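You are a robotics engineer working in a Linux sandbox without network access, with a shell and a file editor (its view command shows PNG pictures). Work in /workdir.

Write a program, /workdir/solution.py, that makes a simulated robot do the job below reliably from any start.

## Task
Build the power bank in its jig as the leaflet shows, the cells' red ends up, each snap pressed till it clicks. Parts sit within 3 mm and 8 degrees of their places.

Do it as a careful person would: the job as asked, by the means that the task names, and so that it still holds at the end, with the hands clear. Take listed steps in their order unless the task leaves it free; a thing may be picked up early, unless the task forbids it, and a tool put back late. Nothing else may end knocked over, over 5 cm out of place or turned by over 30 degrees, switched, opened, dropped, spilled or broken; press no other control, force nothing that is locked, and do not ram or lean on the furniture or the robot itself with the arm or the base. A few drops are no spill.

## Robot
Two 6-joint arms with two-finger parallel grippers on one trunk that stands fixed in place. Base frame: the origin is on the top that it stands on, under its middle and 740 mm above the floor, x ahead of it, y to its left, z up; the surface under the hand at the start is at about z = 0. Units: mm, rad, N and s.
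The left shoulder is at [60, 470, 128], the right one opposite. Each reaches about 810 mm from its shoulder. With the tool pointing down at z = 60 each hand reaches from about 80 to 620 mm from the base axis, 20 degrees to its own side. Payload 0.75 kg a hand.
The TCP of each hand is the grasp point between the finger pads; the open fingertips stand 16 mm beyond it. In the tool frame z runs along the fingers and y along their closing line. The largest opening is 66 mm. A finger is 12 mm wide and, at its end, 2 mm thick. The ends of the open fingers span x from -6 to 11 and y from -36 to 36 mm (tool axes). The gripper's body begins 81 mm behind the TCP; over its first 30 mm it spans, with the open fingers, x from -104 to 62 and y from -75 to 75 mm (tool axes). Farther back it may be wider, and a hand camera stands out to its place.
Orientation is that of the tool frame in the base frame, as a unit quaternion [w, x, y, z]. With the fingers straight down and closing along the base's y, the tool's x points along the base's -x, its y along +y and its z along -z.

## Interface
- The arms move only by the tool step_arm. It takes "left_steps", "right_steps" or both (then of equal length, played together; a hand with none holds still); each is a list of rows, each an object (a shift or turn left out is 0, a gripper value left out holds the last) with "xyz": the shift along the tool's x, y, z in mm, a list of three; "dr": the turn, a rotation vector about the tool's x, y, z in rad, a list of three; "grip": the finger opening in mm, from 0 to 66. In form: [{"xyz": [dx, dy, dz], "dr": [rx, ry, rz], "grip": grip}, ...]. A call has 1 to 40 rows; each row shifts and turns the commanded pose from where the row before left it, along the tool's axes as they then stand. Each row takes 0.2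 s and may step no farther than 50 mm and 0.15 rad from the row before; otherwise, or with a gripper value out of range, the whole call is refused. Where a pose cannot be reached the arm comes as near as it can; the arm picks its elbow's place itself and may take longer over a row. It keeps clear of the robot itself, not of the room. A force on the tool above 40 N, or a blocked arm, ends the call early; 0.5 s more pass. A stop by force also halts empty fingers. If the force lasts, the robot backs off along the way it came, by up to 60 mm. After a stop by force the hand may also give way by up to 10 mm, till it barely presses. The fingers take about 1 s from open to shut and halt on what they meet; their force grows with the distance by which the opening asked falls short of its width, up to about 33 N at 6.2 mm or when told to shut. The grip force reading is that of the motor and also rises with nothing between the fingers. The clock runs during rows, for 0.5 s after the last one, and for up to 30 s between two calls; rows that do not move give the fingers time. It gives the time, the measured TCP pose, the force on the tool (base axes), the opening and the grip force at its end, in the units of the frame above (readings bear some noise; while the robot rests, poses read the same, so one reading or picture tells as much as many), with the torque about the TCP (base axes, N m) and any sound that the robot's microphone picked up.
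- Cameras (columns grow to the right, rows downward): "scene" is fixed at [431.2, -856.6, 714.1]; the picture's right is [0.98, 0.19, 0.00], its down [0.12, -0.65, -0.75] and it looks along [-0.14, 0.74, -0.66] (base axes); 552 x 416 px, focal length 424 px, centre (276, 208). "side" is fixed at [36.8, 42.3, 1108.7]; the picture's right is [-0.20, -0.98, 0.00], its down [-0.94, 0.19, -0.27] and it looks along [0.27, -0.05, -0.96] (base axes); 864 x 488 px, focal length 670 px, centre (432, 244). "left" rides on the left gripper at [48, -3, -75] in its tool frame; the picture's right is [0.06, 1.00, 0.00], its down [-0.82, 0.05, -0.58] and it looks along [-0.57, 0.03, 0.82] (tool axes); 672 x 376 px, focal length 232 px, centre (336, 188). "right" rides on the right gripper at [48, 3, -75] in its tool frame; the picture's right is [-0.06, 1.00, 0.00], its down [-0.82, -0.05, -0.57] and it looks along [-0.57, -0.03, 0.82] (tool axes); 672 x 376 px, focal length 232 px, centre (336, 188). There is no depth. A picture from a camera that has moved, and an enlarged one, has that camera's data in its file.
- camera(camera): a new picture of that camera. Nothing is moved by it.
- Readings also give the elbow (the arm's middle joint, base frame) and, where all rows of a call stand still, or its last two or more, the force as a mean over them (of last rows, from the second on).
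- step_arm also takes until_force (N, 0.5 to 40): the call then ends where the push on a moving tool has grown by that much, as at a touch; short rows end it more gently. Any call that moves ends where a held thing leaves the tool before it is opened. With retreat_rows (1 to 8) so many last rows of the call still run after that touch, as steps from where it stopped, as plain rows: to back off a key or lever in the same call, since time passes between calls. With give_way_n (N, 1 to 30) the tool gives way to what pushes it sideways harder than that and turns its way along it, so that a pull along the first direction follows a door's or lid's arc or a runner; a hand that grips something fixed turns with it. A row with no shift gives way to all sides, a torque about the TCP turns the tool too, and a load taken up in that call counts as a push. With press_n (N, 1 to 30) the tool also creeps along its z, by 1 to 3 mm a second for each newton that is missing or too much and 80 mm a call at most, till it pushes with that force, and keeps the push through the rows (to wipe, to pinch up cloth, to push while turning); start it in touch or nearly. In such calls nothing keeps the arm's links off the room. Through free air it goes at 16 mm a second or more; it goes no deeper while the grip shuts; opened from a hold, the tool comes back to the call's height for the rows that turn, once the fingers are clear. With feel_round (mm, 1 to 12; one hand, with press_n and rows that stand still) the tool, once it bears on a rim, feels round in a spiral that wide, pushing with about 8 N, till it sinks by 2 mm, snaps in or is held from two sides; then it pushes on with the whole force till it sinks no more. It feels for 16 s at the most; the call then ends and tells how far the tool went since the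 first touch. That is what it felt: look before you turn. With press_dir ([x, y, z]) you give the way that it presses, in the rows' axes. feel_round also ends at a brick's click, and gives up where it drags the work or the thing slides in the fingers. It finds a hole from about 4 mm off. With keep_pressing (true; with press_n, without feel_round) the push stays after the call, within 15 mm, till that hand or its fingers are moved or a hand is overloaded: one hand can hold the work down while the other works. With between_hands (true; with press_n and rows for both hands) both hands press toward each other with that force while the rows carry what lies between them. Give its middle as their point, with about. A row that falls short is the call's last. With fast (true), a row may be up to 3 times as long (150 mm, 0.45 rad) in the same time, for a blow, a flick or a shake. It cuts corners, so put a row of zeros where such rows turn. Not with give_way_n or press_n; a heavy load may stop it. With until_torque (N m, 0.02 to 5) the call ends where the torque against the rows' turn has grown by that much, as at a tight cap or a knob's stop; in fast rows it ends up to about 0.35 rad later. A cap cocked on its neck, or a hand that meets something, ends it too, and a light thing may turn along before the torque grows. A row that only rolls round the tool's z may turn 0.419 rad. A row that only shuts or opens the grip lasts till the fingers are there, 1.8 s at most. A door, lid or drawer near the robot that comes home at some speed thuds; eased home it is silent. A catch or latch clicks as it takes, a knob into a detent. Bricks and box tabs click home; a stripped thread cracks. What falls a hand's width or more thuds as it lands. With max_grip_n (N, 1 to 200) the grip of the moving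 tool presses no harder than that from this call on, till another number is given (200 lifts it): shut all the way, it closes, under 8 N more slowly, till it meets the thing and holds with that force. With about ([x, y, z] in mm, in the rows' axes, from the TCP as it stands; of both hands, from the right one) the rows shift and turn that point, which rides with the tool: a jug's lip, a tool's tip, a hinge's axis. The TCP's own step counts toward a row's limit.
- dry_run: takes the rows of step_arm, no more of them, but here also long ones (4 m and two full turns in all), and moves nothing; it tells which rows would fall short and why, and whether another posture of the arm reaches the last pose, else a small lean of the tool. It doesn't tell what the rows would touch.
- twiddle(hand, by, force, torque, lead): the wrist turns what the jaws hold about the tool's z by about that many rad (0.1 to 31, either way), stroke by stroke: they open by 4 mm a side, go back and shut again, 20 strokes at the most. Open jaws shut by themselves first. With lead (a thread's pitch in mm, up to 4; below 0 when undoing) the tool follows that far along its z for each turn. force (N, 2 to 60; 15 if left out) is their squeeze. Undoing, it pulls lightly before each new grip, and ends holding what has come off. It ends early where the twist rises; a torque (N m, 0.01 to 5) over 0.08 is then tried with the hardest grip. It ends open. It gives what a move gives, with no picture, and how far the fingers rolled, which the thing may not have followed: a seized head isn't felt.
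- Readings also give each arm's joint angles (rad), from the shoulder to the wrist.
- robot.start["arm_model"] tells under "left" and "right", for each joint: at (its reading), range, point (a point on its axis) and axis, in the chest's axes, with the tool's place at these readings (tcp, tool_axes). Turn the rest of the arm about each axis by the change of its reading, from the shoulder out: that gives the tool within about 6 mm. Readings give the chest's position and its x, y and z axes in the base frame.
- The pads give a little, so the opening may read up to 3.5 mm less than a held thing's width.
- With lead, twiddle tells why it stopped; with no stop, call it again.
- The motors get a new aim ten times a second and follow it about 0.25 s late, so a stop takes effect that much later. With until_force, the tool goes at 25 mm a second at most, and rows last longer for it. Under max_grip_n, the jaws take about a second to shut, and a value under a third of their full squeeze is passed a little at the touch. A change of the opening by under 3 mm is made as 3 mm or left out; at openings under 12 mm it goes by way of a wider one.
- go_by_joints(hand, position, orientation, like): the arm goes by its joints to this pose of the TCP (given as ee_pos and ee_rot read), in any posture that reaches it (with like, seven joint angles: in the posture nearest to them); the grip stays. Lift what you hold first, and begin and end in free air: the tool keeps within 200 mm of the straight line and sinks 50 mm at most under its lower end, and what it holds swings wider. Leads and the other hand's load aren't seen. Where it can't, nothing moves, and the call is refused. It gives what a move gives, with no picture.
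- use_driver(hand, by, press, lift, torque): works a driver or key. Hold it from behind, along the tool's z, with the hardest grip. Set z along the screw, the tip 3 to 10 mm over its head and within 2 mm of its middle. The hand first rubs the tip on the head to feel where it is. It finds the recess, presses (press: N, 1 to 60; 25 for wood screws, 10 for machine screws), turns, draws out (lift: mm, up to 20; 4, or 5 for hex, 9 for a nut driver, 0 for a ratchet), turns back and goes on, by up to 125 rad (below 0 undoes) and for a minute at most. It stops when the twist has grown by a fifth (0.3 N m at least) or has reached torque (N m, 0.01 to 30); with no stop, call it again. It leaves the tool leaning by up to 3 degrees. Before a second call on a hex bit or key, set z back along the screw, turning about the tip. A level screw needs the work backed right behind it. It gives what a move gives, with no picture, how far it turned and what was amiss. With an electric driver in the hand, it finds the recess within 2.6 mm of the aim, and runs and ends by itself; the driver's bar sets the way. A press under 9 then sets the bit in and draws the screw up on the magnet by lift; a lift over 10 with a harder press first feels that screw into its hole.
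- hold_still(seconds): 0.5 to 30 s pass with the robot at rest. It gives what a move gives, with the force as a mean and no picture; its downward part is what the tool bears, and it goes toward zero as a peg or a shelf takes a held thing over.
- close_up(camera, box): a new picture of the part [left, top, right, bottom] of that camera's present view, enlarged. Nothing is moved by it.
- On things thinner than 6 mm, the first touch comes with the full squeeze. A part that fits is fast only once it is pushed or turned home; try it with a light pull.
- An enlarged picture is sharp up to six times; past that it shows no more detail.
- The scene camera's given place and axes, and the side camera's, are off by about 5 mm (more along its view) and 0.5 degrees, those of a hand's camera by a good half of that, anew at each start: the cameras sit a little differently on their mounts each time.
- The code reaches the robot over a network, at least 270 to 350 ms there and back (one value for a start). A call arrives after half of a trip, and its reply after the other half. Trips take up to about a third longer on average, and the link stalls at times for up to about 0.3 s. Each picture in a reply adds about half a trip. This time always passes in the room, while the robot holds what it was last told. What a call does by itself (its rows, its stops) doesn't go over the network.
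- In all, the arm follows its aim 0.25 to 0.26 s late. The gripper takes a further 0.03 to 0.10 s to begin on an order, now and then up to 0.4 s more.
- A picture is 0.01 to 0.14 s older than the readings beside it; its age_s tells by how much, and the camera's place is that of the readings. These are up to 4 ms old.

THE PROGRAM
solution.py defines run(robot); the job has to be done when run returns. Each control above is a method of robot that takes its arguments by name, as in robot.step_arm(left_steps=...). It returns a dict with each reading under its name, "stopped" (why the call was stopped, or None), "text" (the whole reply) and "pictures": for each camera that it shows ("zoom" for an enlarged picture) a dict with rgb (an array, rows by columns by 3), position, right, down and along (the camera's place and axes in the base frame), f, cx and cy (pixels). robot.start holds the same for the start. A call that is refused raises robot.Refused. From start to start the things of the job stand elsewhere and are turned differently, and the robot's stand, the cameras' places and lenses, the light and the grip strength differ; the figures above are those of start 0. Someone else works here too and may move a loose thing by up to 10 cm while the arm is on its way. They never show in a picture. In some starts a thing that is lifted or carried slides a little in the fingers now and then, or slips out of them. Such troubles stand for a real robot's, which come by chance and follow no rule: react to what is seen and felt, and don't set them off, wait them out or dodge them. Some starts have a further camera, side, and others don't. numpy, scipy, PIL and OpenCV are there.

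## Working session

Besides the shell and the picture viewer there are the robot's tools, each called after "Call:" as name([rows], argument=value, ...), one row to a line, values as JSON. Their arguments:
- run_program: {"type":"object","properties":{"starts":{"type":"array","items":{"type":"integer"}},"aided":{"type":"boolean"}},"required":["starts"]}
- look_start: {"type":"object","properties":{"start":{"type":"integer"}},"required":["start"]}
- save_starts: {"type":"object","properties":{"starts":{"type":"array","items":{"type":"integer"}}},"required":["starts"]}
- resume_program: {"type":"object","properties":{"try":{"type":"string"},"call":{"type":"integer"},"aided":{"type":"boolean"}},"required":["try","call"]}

Start 0 reads:
t: 0.0
left_ee_pos: [331.7, 125.0, 214.9]
left_ee_rot: [-0.003, 0.0, 1.0, 0.005]
left_force: [0.2, -0.6, 0.1]
left_wrist_torque: [0.01, -0.01, 0.01]
left_opening: 66.0
left_gripper_force: 0.1
left_joint angles: [0.904, 0.286, 0.0, 1.232, 0.0, 1.635, 0.902]
left_elbow: [148.1, 359.0, 399.0]
right_ee_pos: [337.3, -106.7, 214.3]
right_ee_rot: [-0.004, 0.0, 1.0, -0.004]
right_force: [-1.2, 0.4, -0.5]
right_wrist_torque: [0.04, -0.04, 0.0]
right_opening: 66.0
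right_gripper_force: 0.0
right_joint angles: [0.918, 0.358, 0.0, 1.127, 0.002, 1.67, 0.918]
right_elbow: [158.2, -342.0, 388.0]
chest position: [-0.1, -0.0, 128.1]
chest axes: [[1.0, 0.0004, 0.0], [-0.0004, 1.0, 0.0], [0.0, 0.0, 1.0]]
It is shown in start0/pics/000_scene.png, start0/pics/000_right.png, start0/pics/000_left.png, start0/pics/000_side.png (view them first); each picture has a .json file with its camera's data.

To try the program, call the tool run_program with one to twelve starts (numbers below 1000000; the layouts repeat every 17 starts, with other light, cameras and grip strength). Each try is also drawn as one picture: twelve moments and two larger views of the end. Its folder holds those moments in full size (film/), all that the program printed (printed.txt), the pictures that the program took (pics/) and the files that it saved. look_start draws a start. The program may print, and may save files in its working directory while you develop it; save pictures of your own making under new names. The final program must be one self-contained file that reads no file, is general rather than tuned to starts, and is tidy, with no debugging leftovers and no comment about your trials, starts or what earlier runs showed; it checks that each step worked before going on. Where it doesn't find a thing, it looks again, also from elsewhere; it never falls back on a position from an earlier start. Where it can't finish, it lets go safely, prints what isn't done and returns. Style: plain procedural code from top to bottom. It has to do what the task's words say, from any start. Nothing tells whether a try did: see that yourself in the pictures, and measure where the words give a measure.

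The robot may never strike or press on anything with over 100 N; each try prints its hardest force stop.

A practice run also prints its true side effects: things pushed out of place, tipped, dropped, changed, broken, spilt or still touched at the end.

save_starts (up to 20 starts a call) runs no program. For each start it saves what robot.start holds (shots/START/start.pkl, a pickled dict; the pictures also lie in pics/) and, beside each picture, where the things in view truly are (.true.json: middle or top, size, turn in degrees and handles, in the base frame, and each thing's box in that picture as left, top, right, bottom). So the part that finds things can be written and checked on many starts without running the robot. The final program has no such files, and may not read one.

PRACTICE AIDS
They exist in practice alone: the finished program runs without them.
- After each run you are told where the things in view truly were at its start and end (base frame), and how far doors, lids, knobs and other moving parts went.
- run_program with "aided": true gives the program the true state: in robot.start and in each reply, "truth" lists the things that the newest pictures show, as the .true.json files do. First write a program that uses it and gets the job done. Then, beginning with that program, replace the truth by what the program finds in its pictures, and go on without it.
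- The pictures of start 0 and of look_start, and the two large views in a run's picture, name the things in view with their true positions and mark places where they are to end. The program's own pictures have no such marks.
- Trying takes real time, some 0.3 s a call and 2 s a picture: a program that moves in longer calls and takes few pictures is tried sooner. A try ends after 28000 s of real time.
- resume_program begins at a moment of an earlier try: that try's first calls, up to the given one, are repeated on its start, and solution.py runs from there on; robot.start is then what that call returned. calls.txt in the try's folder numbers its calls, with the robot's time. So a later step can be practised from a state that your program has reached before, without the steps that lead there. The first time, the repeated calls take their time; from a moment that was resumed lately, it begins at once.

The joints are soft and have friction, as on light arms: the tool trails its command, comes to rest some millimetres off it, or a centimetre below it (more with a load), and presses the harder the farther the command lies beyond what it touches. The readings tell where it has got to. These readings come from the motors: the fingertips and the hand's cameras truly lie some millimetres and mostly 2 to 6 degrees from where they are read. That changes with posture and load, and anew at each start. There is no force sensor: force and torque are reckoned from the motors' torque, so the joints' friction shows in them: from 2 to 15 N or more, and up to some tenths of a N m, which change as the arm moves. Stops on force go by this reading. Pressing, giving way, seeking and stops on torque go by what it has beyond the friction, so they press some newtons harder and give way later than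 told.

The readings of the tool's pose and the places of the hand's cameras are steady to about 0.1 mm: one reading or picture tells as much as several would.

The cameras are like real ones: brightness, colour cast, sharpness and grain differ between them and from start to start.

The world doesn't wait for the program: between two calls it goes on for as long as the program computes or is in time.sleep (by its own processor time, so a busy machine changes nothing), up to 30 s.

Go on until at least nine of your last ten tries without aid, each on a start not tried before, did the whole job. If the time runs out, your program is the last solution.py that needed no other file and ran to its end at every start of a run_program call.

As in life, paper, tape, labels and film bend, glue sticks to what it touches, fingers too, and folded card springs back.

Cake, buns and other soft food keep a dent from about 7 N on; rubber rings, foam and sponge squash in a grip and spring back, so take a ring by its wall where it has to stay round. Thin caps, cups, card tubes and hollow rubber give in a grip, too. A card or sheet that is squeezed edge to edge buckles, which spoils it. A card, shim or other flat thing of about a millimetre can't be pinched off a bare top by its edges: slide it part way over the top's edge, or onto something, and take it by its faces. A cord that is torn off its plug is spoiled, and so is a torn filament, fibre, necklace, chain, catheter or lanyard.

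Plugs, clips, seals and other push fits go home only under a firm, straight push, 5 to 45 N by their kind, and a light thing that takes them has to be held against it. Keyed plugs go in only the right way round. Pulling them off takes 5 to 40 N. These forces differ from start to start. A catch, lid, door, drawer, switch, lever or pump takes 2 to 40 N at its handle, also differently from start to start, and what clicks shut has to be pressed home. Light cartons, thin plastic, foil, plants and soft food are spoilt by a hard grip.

```bash
cd /workdir; ls -laR . | head -50; cat start0/pics/*.json; nproc; python3 -c "import numpy, scipy, cv2, PIL; print(numpy.__version__, scipy.__version__, cv2.__version__, PIL.__version__)"; python3 --version
```

```text
.:
total 16
drwxr-xr-x  4 agent agent 4096 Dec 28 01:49 .
drwxr-xr-x 22 root  root  4096 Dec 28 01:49 ..
drwxr-xr-x  2 agent agent 4096 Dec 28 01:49 pics
drwxr-xr-x  3 agent agent 4096 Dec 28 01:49 start0

./pics:
total 8
drwxr-xr-x 2 agent agent 4096 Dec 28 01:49 .
drwxr-xr-x 4 agent agent 4096 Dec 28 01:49 ..

./start0:
total 12
drwxr-xr-x 3 agent agent 4096 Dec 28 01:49 .
drwxr-xr-x 4 agent agent 4096 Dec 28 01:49 ..
drwxr-xr-x 2 agent agent 4096 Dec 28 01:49 pics

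./start0/pics:
total 1592
drwxr-xr-x 2 agent agent   4096 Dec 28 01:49 .
drwxr-xr-x 3 agent agent   4096 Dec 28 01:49 ..
-rw-r--r-- 1 agent agent    193 Jan  1  1970 000_left.json
-rw-r--r-- 1 agent agent 310122 Jan  1  1970 000_left.png
-rw-r--r-- 1 agent agent    197 Jan  1  1970 000_right.json
-rw-r--r-- 1 agent agent 345661 Jan  1  1970 000_right.png
-rw-r--r-- 1 agent agent    192 Jan  1  1970 000_scene.json
-rw-r--r-- 1 agent agent 357843 Jan  1  1970 000_scene.png
-rw-r--r-- 1 agent agent    194 Jan  1  1970 000_side.json
-rw-r--r-- 1 agent agent 584801 Jan  1  1970 000_side.png
{"position": [284.0, 122.2, 290.8], "right": [-0.0598, 0.9982, 0.0084], "down": [0.8198, 0.0443, 0.5708], "along": [0.5694, 0.041, -0.821], "f": 231.6, "cx": 336.0, "cy": 188.0, "age_s": 0.035}{"position": [289.8, -101.9, 289.6], "right": [0.0597, 0.9982, -0.0112], "down": [0.8213, -0.0428, 0.569], "along": [0.5674, -0.0432, -0.8223], "f": 231.6, "cx": 336.0, "cy": 188.0, "age_s": 0.035}{"position": [431.2, -856.6, 714.1], "right": [0.9826, 0.1856, 0.0], "down": [0.1218, -0.645, -0.7544], "along": [-0.14, 0.7413, -0.6564], "f": 424.5, "cx": 276.0, "cy": 208.0, "age_s": 0.045}{"position": [36.8, 42.3, 1108.7], "right": [-0.2008, -0.9796, 0.0], "down": [-0.9426, 0.1932, -0.2723], "along": [0.2668, -0.0547, -0.9622], "f": 670.4, "cx": 432.0, "cy": 244.0, "age_s": 0.09}2
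2.3.5 1.16.1 4.12.0 12.3.0
Python 3.13.15
```

View /workdir/start0/pics/000_scene.png

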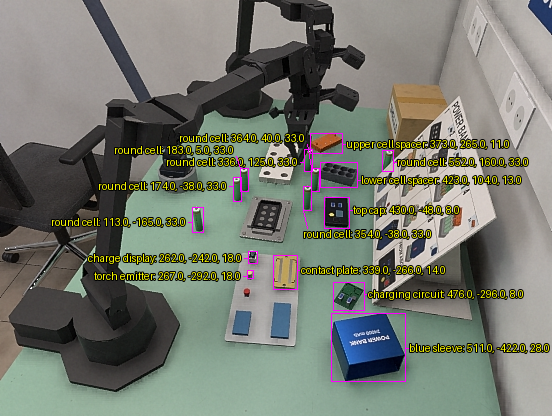

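View /workdir/start0/pics/000_right.png

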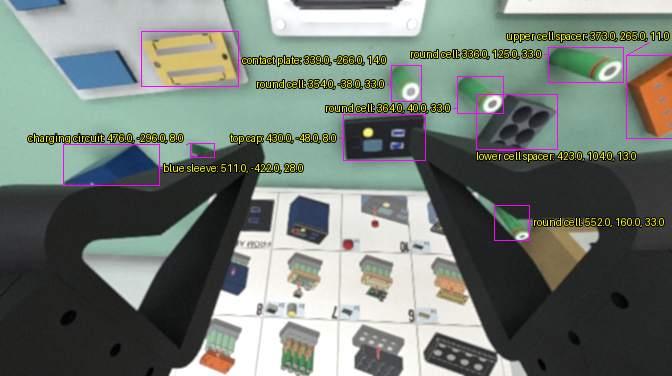

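View /workdir/start0/pics/000_left.png

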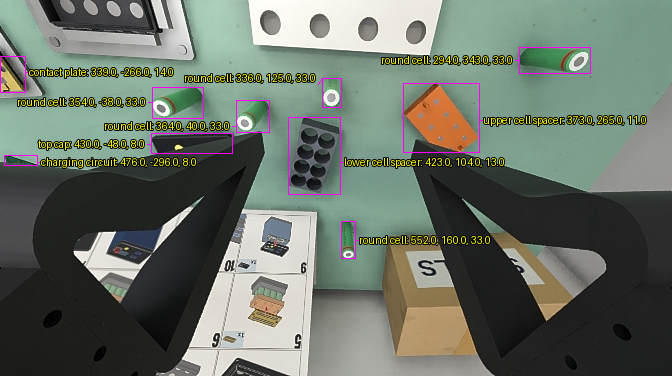

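View /workdir/start0/pics/000_side.png

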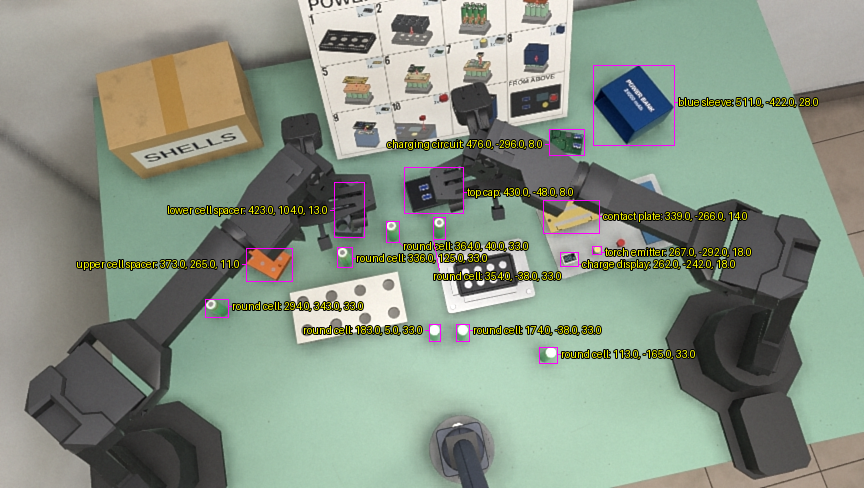

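Call:
save_starts(starts=[0,1,2,3,4,5,6,7,8,9,10,11,12,13,14,15,16])

```text
shots/0: start.pkl, pics/000_scene.true.json, pics/000_right.true.json, pics/000_left.true.json, pics/000_side.true.json
shots/1: start.pkl, pics/000_scene.true.json, pics/000_right.true.json, pics/000_left.true.json, pics/000_side.true.json
shots/2: start.pkl, pics/000_scene.true.json, pics/000_right.true.json, pics/000_left.true.json, pics/000_side.true.json
shots/3: start.pkl, pics/000_scene.true.json, pics/000_right.true.json, pics/000_left.true.json, pics/000_side.true.json
shots/4: start.pkl, pics/000_scene.true.json, pics/000_right.true.json, pics/000_left.true.json, pics/000_side.true.json
shots/5: start.pkl, pics/000_scene.true.json, pics/000_right.true.json, pics/000_left.true.json, pics/000_side.true.json
shots/6: start.pkl, pics/000_scene.true.json, pics/000_right.true.json, pics/000_left.true.json, pics/000_side.true.json
shots/7: start.pkl, pics/000_scene.true.json, pics/000_right.true.json, pics/000_left.true.json, pics/000_side.true.json
shots/8: start.pkl, pics/000_scene.true.json, pics/000_right.true.json, pics/000_left.true.json, pics/000_side.true.json
shots/9: start.pkl, pics/000_scene.true.json, pics/000_right.true.json, pics/000_left.true.json, pics/000_side.true.json
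shots/10: start.pkl, pics/000_scene.true.json, pics/000_right.true.json, pics/000_left.true.json, pics/000_side.true.json
shots/11: start.pkl, pics/000_scene.true.json, pics/000_right.true.json, pics/000_left.true.json, pics/000_side.true.json
shots/12: start.pkl, pics/000_scene.true.json, pics/000_right.true.json, pics/000_left.true.json, pics/000_side.true.json
shots/13: start.pkl, pics/000_scene.true.json, pics/000_right.true.json, pics/000_left.true.json, pics/000_side.true.json
shots/14: start.pkl, pics/000_scene.true.json, pics/000_right.true.json, pics/000_left.true.json, pics/000_side.true.json
shots/15: start.pkl, pics/000_scene.true.json, pics/000_right.true.json, pics/000_left.true.json, pics/000_side.true.json
shots/16: start.pkl, pics/000_scene.true.json, pics/000_right.true.json, pics/000_left.true.json, pics/000_side.true.json
```

```bash
cd /workdir; ls shots/0 shots/0/pics; cat shots/0/pics/000_side.true.json; echo; python3 -c "
import pickle
d=pickle.load(open('shots/0/start.pkl','rb'))
for k,v in d.items():
    if k=='pictures':
        for c,p in v.items(): print(c,{a:(b.shape if a=='rgb' else b) for a,b in p.items()})
    else: print(k,v)
"
```

```text
shots/0:
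pics
start.pkl

shots/0/pics:
000_left.json
000_left.png
000_left.true.json
000_right.json
000_right.png
000_right.true.json
000_scene.json
000_scene.png
000_scene.true.json
000_side.json
000_side.png
000_side.true.json
{"time_s": 0.0, "things": [{"name": "round cell", "centre": [364.0, 40.0, 33.0], "size": [18.0, 18.0, 65.0], "yaw": 65.0, "tilt": 0, "foot_top_z": [0.0, 65.0], "box": [386, 221, 399, 242]}, {"name": "round cell", "centre": [174.0, -38.0, 33.0], "size": [18.0, 18.0, 65.0], "yaw": 133.0, "tilt": 0, "foot_top_z": [0.0, 65.0], "box": [456, 324, 469, 341]}, {"name": "round cell", "centre": [113.0, -165.0, 33.0], "size": [18.0, 18.0, 65.0], "yaw": 7.0, "tilt": 0, "foot_top_z": [0.0, 65.0], "box": [539, 347, 557, 363]}, {"name": "round cell", "centre": [354.0, -38.0, 33.0], "size": [18.0, 18.0, 65.0], "yaw": 136.0, "tilt": 0, "foot_top_z": [0.0, 65.0], "box": [433, 217, 445, 239]}, {"name": "round cell", "centre": [336.0, 125.0, 33.0], "size": [18.0, 18.0, 65.0], "yaw": -76.0, "tilt": 0, "foot_top_z": [0.0, 65.0], "box": [337, 247, 352, 267]}, {"name": "round cell", "centre": [294.0, 343.0, 33.0], "size": [18.0, 18.0, 65.0], "yaw": 125.0, "tilt": 0, "foot_top_z": [0.0, 65.0], "box": [205, 299, 228, 317]}, {"name": "round cell", "centre": [552.0, 160.0, 33.0], "size": [18.0, 18.0, 65.0], "yaw": -55.0, "tilt": 0, "foot_top_z": [0.0, 65.0]}, {"name": "round cell", "centre": [183.0, 5.0, 33.0], "size": [18.0, 18.0, 65.0], "yaw": -178.0, "tilt": 0, "foot_top_z": [0.0, 65.0], "box": [429, 324, 440, 341]}, {"name": "lower cell spacer", "centre": [423.0, 104.0, 13.0], "size": [90.0, 47.0, 26.0], "yaw": 166.0, "tilt": 0, "foot_top_z": [0.0, 26.0], "box": [334, 182, 364, 237]}, {"name": "upper cell spacer", "centre": [373.0, 265.0, 11.0], "size": [90.0, 47.0, 22.0], "yaw":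 -130.0, "tilt": 0, "foot_top_z": [0.0, 23.0], "box": [246, 248, 292, 281]}, {"name": "contact plate", "centre": [339.0, -266.0, 14.0], "size": [88.0, 44.0, 5.0], "yaw": -84.0, "tilt": 0, "foot_top_z": [12.0, 17.0], "box": [543, 200, 599, 233]}, {"name": "charging circuit", "centre": [476.0, -296.0, 8.0], "size": [60.0, 40.0, 15.0], "yaw": 67.0, "tilt": 0, "foot_top_z": [0.0, 15.0], "box": [549, 129, 584, 155]}, {"name": "charge display", "centre": [262.0, -242.0, 18.0], "size": [24.0, 16.0, 11.0], "yaw": -84.0, "tilt": 0, "foot_top_z": [12.0, 23.0], "box": [560, 252, 578, 266]}, {"name": "torch emitter", "centre": [267.0, -292.0, 18.0], "size": [12.0, 12.0, 11.0], "yaw": -84.0, "tilt": 0, "foot_top_z": [12.0, 23.0], "box": [592, 246, 601, 254]}, {"name": "blue sleeve", "centre": [511.0, -422.0, 28.0], "size": [100.0, 57.0, 84.0], "yaw": 22.0, "tilt": 90, "foot_top_z": [0.0, 57.0], "box": [593, 65, 674, 145]}, {"name": "top cap", "centre": [430.0, -48.0, 8.0], "size": [100.0, 57.0, 15.0], "yaw": -85.0, "tilt": 0, "foot_top_z": [0.0, 15.0], "box": [404, 167, 463, 213]}]}
stopped None
text t: 0.0
left_ee_pos: [331.7, 125.0, 214.9]
left_ee_rot: [-0.003, 0.0, 1.0, 0.005]
left_force: [0.2, -0.6, 0.1]
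left_wrist_torque: [0.01, -0.01, 0.01]
left_opening: 66.0
left_gripper_force: 0.1
left_joint angles: [0.904, 0.286, 0.0, 1.232, 0.0, 1.635, 0.902]
left_elbow: [148.1, 359.0, 399.0]
right_ee_pos: [337.3, -106.7, 214.3]
right_ee_rot: [-0.004, 0.0, 1.0, -0.004]
right_force: [-1.2, 0.4, -0.5]
right_wrist_torque: [0.04, -0.04, 0.0]
right_opening: 66.0
right_gripper_force: 0.0
right_joint angles: [0.918, 0.358, 0.0, 1.127, 0.002, 1.67, 0.918]
right_elbow: [158.2, -342.0, 388.0]
chest position: [-0.1, -0.0, 128.1]
chest axes: [[1.0, 0.0004, 0.0], [-0.0004, 1.0, 0.0], [0.0, 0.0, 1.0]]
t 0.0
left_ee_pos [331.7, 125.0, 214.9]
left_ee_rot [-0.003, 0.0, 1.0, 0.005]
left_force [0.2, -0.6, 0.1]
left_wrist_torque [0.01, -0.01, 0.01]
left_opening 66.0
left_gripper_force 0.1
left_joint angles [0.904, 0.286, 0.0, 1.232, 0.0, 1.635, 0.902]
left_elbow [148.1, 359.0, 399.0]
right_ee_pos [337.3, -106.7, 214.3]
right_ee_rot [-0.004, 0.0, 1.0, -0.004]
right_force [-1.2, 0.4, -0.5]
right_wrist_torque [0.04, -0.04, 0.0]
right_opening 66.0
right_gripper_force 0.0
right_joint angles [0.918, 0.358, 0.0, 1.127, 0.002, 1.67, 0.918]
right_elbow [158.2, -342.0, 388.0]
chest position [-0.1, -0.0, 128.1]
chest axes [[1.0, 0.0004, 0.0], [-0.0004, 1.0, 0.0], [0.0, 0.0, 1.0]]
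scene {'position': array([ 431.2, -856.6,  714.1]), 'right': array([0.9826, 0.1856, 0.    ]), 'down': array([ 0.1218, -0.645 , -0.7544]), 'along': array([-0.14  ,  0.7413, -0.6564]), 'f': 424.5, 'cx': 276.0, 'cy': 208.0, 'age_s': 0.045, 'rgb': (416, 552, 3)}
right {'position': array([ 289.8, -101.9,  289.6]), 'right': array([ 0.0597,  0.9982, -0.0112]), 'down': array([ 0.8213, -0.0428,  0.569 ]), 'along': array([ 0.5674, -0.0432, -0.8223]), 'f': 231.6, 'cx': 336.0, 'cy': 188.0, 'age_s': 0.035, 'rgb': (376, 672, 3)}
left {'position': array([284. , 122.2, 290.8]), 'right': array([-0.0598,  0.9982,  0.0084]), 'down': array([0.8198, 0.0443, 0.5708]), 'along': array([ 0.5694,  0.041 , -0.821 ]), 'f': 231.6, 'cx': 336.0, 'cy': 188.0, 'age_s': 0.035, 'rgb': (376, 672, 3)}
side {'position': array([  36.8,   42.3, 1108.7]), 'right': array([-0.2008, -0.9796,  0.    ]), 'down': array([-0.9426,  0.1932, -0.2723]), 'along': array([ 0.2668, -0.0547, -0.9622]), 'f': 670.4, 'cx': 432.0, 'cy': 244.0, 'age_s': 0.09, 'rgb': (488, 864, 3)}
arm_model {'left': {'at': [0.90373, 0.28641, 0.0, 1.23238, -0.00035, 1.63485, 0.90251], 'range': [[-3.05433, 3.05433], [-1.81514, 1.22173], [0.0, 0.0], [0.03491, 3.10669], [-3.05433, 3.05433], [-1.8326, 2.19911], [-3.05433, 3.05433]], 'point': [[60.0, 470.0, -48.0], [60.0, 470.0, 0.0], [60.0, 470.0, 0.0], [147.8, 358.5, 271.0], [271.4, 201.6, 281.4], [333.1, 123.2, 286.6], [332.4, 124.2, 181.9]], 'axis': [[0.0, 0.0, -1.0], [0.7856, 0.6187, 0.0], [0.0, 0.0, 0.0], [0.7856, 0.6187, 0.0], [-0.6179, 0.7846, -0.052], [0.7856, 0.6187, 0.0004], [0.0072, -0.0098, 0.9999]], 'slides': [False, False, False, False, False, False, False], 'tcp': [331.8, 125.1, 86.9], 'tool_axes': [[-1.0, 0.0003, 0.0064], [0.0003, 1.0, 0.0098], [-0.0064, 0.0098, -0.9999]]}, 'right': {'at':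 [0.91787, 0.35709, 0.0, 1.12801, 0.00192, 1.66993, 0.91735], 'range': [[-3.05433, 3.05433], [-1.81514, 1.22173], [0.0, 0.0], [0.03491, 3.10669], [-3.05433, 3.05433], [-1.8326, 2.19911], [-3.05433, 3.05433]], 'point': [[60.0, -470.0, -48.0], [60.0, -470.0, 0.0], [60.0, -470.0, 0.0], [157.6, -342.4, 260.3], [278.7, -184.1, 277.4], [339.2, -105.0, 286.0], [338.2, -106.0, 181.3]], 'axis': [[0.0, 0.0, 1.0], [-0.7943, 0.6075, 0.0], [0.0, 0.0, 0.0], [-0.7943, 0.6075, 0.0], [0.6053, 0.7914, 0.0857], [-0.7944, 0.6074, 0.002], [-0.0097, -0.0094, -0.9999]], 'slides': [False, False, False, False, False, False, False], 'tcp': [337.3, -106.9, 86.3], 'tool_axes': [[-1.0, 0.0002, 0.0089], [0.0001, 1.0, -0.0094], [-0.0089, -0.0094, -0.9999]]}}
```

```bash
cd /workdir; mkdir -p view; python3 -c "
import pickle, numpy as np, cv2
from PIL import Image
import os
ims=[]
for s in range(17):
    d=pickle.load(open(f'shots/{s}/start.pkl','rb'))
    print(s, [k for k in d if isinstance(d[k],dict) and 'rgb' in d[k]], d.keys() if s==0 else '')
    for c in ['scene','side','left','right']:
        if c in d: print('   ',c,d[c]['position'],d[c]['along'],d[c]['f'],d[c]['rgb'].shape)
    print('   ',d['left_ee_pos'],d['right_ee_pos'],d['chest position'])
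"
```

```text
0 [] dict_keys(['stopped', 'text', 't', 'left_ee_pos', 'left_ee_rot', 'left_force', 'left_wrist_torque', 'left_opening', 'left_gripper_force', 'left_joint angles', 'left_elbow', 'right_ee_pos', 'right_ee_rot', 'right_force', 'right_wrist_torque', 'right_opening', 'right_gripper_force', 'right_joint angles', 'right_elbow', 'chest position', 'chest axes', 'pictures', 'arm_model'])
    [331.7, 125.0, 214.9] [337.3, -106.7, 214.3] [-0.1, -0.0, 128.1]
1 [] 
    [347.9, 67.7, 213.6] [318.9, -154.5, 264.1] [-0.1, 0.0, 128.1]
2 [] 
    [316.2, 160.3, 236.7] [315.7, -161.1, 214.9] [0.1, 0.1, 128.1]
3 [] 
    [360.2, 213.6, 216.0] [352.9, -34.2, 212.9] [0.0, -0.1, 128.0]
4 [] 
    [296.6, 295.3, 298.2] [289.6, -13.6, 212.8] [0.1, -0.0, 128.0]
5 [] 
    [281.0, 216.4, 320.4] [345.0, -79.3, 214.2] [-0.1, -0.1, 128.1]
6 [] 
    [343.2, 87.1, 214.6] [367.7, -200.5, 214.8] [-0.1, -0.1, 128.0]
7 [] 
    [329.4, 130.9, 214.4] [310.2, -170.2, 280.0] [0.0, 0.2, 127.9]
8 [] 
    [347.6, 69.4, 214.2] [307.7, -175.5, 258.0] [0.2, -0.1, 128.2]
9 [] 
    [288.2, 206.4, 285.8] [351.0, -49.6, 212.9] [0.1, 0.1, 128.3]
10 [] 
    [322.0, 148.7, 272.1] [277.5, -85.0, 277.0] [0.0, 0.2, 128.0]
11 [] 
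    [334.3, 118.3, 215.0] [322.8, -145.6, 268.7] [0.1, 0.1, 127.9]
12 [] 
    [341.3, 96.6, 251.8] [303.0, -183.7, 294.2] [0.2, -0.1, 128.0]
13 [] 
    [331.4, 124.3, 215.2] [329.7, -131.4, 237.7] [-0.0, 0.1, 127.9]
14 [] 
    [355.8, 220.1, 215.4] [347.8, -66.9, 212.9] [0.1, 0.1, 127.8]
15 [] 
    [313.4, 278.0, 295.9] [289.1, -15.9, 213.2] [0.2, -0.1, 128.1]
16 [] 
    [361.0, 212.3, 216.0] [351.3, -46.0, 213.3] [-0.1, -0.0, 128.0]
```

```bash
cd /workdir; python3 -c "
import pickle, numpy as np, cv2
from PIL import Image
import os
ims=[];ims2=[]
for s in range(17):
    d=pickle.load(open(f'shots/{s}/start.pkl','rb'))['pictures']
    print(s)
    for c in ['scene','side','left','right']:
        if c in d: print('   ',c,d[c]['position'],d[c]['along'],d[c]['f'],d[c]['rgb'].shape)
    ims.append(d['scene']['rgb'])
    if 'side' in d: ims2.append(d['side']['rgb'])
def mont(ims,n,name):
    h,w=ims[0].shape[:2]
    r=(len(ims)+n-1)//n
    M=np.zeros((r*h,n*w,3),np.uint8)
    for i,im in enumerate(ims): M[i//n*h:(i//n+1)*h,i%n*w:(i%n+1)*w]=im
    Image.fromarray(M).save(name)
mont(ims[:9],3,'view/sc1.png');mont(ims[9:],3,'view/sc2.png')
mont(ims2[:6],2,'view/sd1.png');mont(ims2[6:12],2,'view/sd2.png');mont(ims2[12:],2,'view/sd3.png')
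"
```

```text
0
    scene [ 431.2 -856.6  714.1] [-0.14    0.7413 -0.6564] 424.5 (416, 552, 3)
    side [  36.8   42.3 1108.7] [ 0.2668 -0.0547 -0.9622] 670.4 (488, 864, 3)
    left [284.  122.2 290.8] [ 0.5694  0.041  -0.821 ] 231.6 (376, 672, 3)
    right [ 289.8 -101.9  289.6] [ 0.5674 -0.0432 -0.8223] 231.6 (376, 672, 3)
1
    scene [-286.1 -554.4  662.4] [ 0.5056  0.6293 -0.5902] 526.3 (416, 552, 3)
    side [  94.9  -40.4 1056.5] [ 0.0997  0.0136 -0.9949] 494.8 (488, 864, 3)
    left [300.1  63.7 289.4] [ 0.5681  0.0411 -0.8219] 231.6 (376, 672, 3)
    right [ 270.9 -151.2  339.7] [ 0.5702 -0.0417 -0.8204] 231.6 (376, 672, 3)
2
    scene [ 633.3 -960.1 1512.6] [-0.2151  0.5487 -0.8079] 571.5 (416, 552, 3)
    side [ 54.7 698.2 847. ] [ 0.1949 -0.6034 -0.7733] 579.4 (488, 864, 3)
    left [268.8 156.9 312.5] [ 0.5663  0.0431 -0.8231] 231.6 (376, 672, 3)
    right [ 268.3 -156.9  290.4] [ 0.568  -0.0386 -0.8221] 231.6 (376, 672, 3)
3
    scene [-9.180e+01  2.000e-01  6.482e+02] [ 0.4967  0.0014 -0.8679] 269.8 (416, 552, 3)
    side [   5.3  -40.  1187.3] [ 0.1902  0.0357 -0.9811] 658.5 (488, 864, 3)
    left [312.9 210.8 291.6] [ 0.5709  0.0369 -0.8203] 231.6 (376, 672, 3)
    right [305.9 -29.5 288.5] [ 0.5672 -0.0461 -0.8222] 231.6 (376, 672, 3)
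4
    scene [ 618.3 -422.5  860.6] [-0.3016  0.4501 -0.8405] 420.7 (416, 552, 3)
    side [ -46.4   56.8 1022.6] [ 0.3547  0.014  -0.9349] 570.4 (488, 864, 3)
    left [248.9 292.1 374.1] [ 0.5702  0.0365 -0.8207] 231.6 (376, 672, 3)
    right [241.7  -9.5 288.4] [ 0.5688 -0.0455 -0.8213] 231.6 (376, 672, 3)
5
    scene [-151.1   42.3 1063.2] [ 0.3626 -0.0124 -0.9318] 466.5 (416, 552, 3)
    side [ 279.1  332.5 1443.3] [-0.0452 -0.1996 -0.9788] 670.4 (488, 864, 3)
    left [234.6 213.2 396.4] [ 0.5691  0.0413 -0.8213] 231.6 (376, 672, 3)
    right [298.9 -76.1 289.8] [ 0.5675 -0.0423 -0.8223] 231.6 (376, 672, 3)
6
    scene [ -805.7 -1077.   1041.9] [ 0.6259  0.5797 -0.5218] 571.5 (416, 552, 3)
    side [ -93.2  -44.  1433.9] [ 0.2612  0.0075 -0.9653] 670.4 (488, 864, 3)
    left [295.8  83.8 290.5] [ 0.5689  0.0431 -0.8213] 231.6 (376, 672, 3)
    right [ 319.9 -196.1  290.2] [ 0.5674 -0.0396 -0.8225] 231.6 (376, 672, 3)
7
    scene [-501.9 -695.8  666.1] [ 0.5996  0.6021 -0.5272] 415.3 (416, 552, 3)
    side [-157.3 -142.3 1157. ] [ 0.2991  0.1486 -0.9426] 670.4 (488, 864, 3)
    left [283.  127.4 290.4] [ 0.5668  0.0432 -0.8227] 231.6 (376, 672, 3)
    right [ 264.1 -167.   355.6] [ 0.5703 -0.0399 -0.8205] 231.6 (376, 672, 3)
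8
    scene [ 338.7 -897.3  743.8] [-0.1061  0.7104 -0.6958] 426.4 (416, 552, 3)
    side [  52.1 -200.4 1164.6] [ 0.2003  0.1524 -0.9678] 601.9 (488, 864, 3)
    left [300.6  66.2 289.9] [ 0.5693  0.043  -0.821 ] 231.6 (376, 672, 3)
    right [ 260.4 -170.9  333.6] [ 0.5704 -0.0417 -0.8203] 231.6 (376, 672, 3)
9
    scene [-302.3  468.8  875.6] [ 0.5081 -0.4092 -0.7579] 571.5 (416, 552, 3)
    side [-146.3  -96.  1106.1] [ 0.3944  0.0887 -0.9147] 670.4 (488, 864, 3)
    left [240.3 202.8 361.7] [ 0.5706  0.041  -0.8202] 231.6 (376, 672, 3)
    right [302.7 -45.8 288.4] [ 0.5675 -0.0428 -0.8222] 231.6 (376, 672, 3)
10
    scene [  173.6 -1005.7   816.4] [ 0.1251  0.8079 -0.576 ] 571.5 (416, 552, 3)
    side [-181.6  -57.  1305.8] [ 0.3688  0.0773 -0.9263] 670.4 (488, 864, 3)
    left [274.5 145.1 348.2] [ 0.5684  0.0402 -0.8217] 231.6 (376, 672, 3)
    right [229.4 -81.6 352.3] [ 0.5694 -0.0423 -0.8209] 231.6 (376, 672, 3)
11
    scene [ 614.  -514.3  969. ] [-0.2534  0.424  -0.8695] 389.2 (416, 552, 3)
    side [ 104.7   44.1 1120.4] [ 0.2186 -0.0115 -0.9758] 670.4 (488, 864, 3)
    left [286.9 114.1 290.9] [ 0.5689  0.0418 -0.8213] 231.6 (376, 672, 3)
    right [ 274.4 -142.8  344.2] [ 0.571  -0.0395 -0.8201] 231.6 (376, 672, 3)
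12
    scene [-106.4  428.   940. ] [ 0.3293 -0.3697 -0.8689] 406.9 (416, 552, 3)
    side [-242.3 -254.7 1389.8] [ 0.3741  0.1861 -0.9085] 670.4 (488, 864, 3)
    left [294.7  93.5 328. ] [ 0.5661  0.0449 -0.8231] 231.6 (376, 672, 3)
    right [ 256.6 -179.9  369.7] [ 0.5686 -0.04   -0.8216] 231.6 (376, 672, 3)
13
    scene [ 499.2 -923.4 1211. ] [-0.1494  0.563  -0.8128] 507.7 (416, 552, 3)
    side [-323.3  624.1  505.1] [ 0.5909 -0.7011 -0.3992] 670.4 (488, 864, 3)
    left [284.4 121.3 291.2] [ 0.5687  0.0427 -0.8214] 231.6 (376, 672, 3)
    right [ 283.1 -126.7  313.2] [ 0.5692 -0.0409 -0.8212] 231.6 (376, 672, 3)
14
    scene [-221.4 -443.7  759.7] [ 0.4828  0.4411 -0.7565] 410.9 (416, 552, 3)
    side [ -759.7 -1101.8   803.9] [ 0.578   0.6955 -0.4268] 670.4 (488, 864, 3)
    left [308.4 217.1 291.8] [ 0.5668  0.0419 -0.8227] 231.6 (376, 672, 3)
    right [300.7 -62.1 288.6] [ 0.5673 -0.0413 -0.8224] 231.6 (376, 672, 3)
15
    scene [ 650.4 -907.5  951.5] [-0.2773  0.7    -0.6581] 571.5 (416, 552, 3)
    side [ 120.   320.8 1088.8] [ 0.162  -0.2381 -0.9576] 585.9 (488, 864, 3)
    left [266.7 275.  371.9] [ 0.5701  0.0383 -0.8207] 231.6 (376, 672, 3)
    right [243.  -12.2 288.8] [ 0.5686 -0.0438 -0.8214] 231.6 (376, 672, 3)
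16
    scene [-228.9 -520.5  716.4] [ 0.5441  0.5248 -0.6546] 551.8 (416, 552, 3)
    side [-106.5  179.6 1027.7] [ 0.3497 -0.111  -0.9303] 614.9 (488, 864, 3)
    left [314.  209.6 292. ] [ 0.5712  0.0406 -0.8198] 231.6 (376, 672, 3)
    right [305.2 -41.2 288.9] [ 0.5682 -0.0436 -0.8218] 231.6 (376, 672, 3)
```

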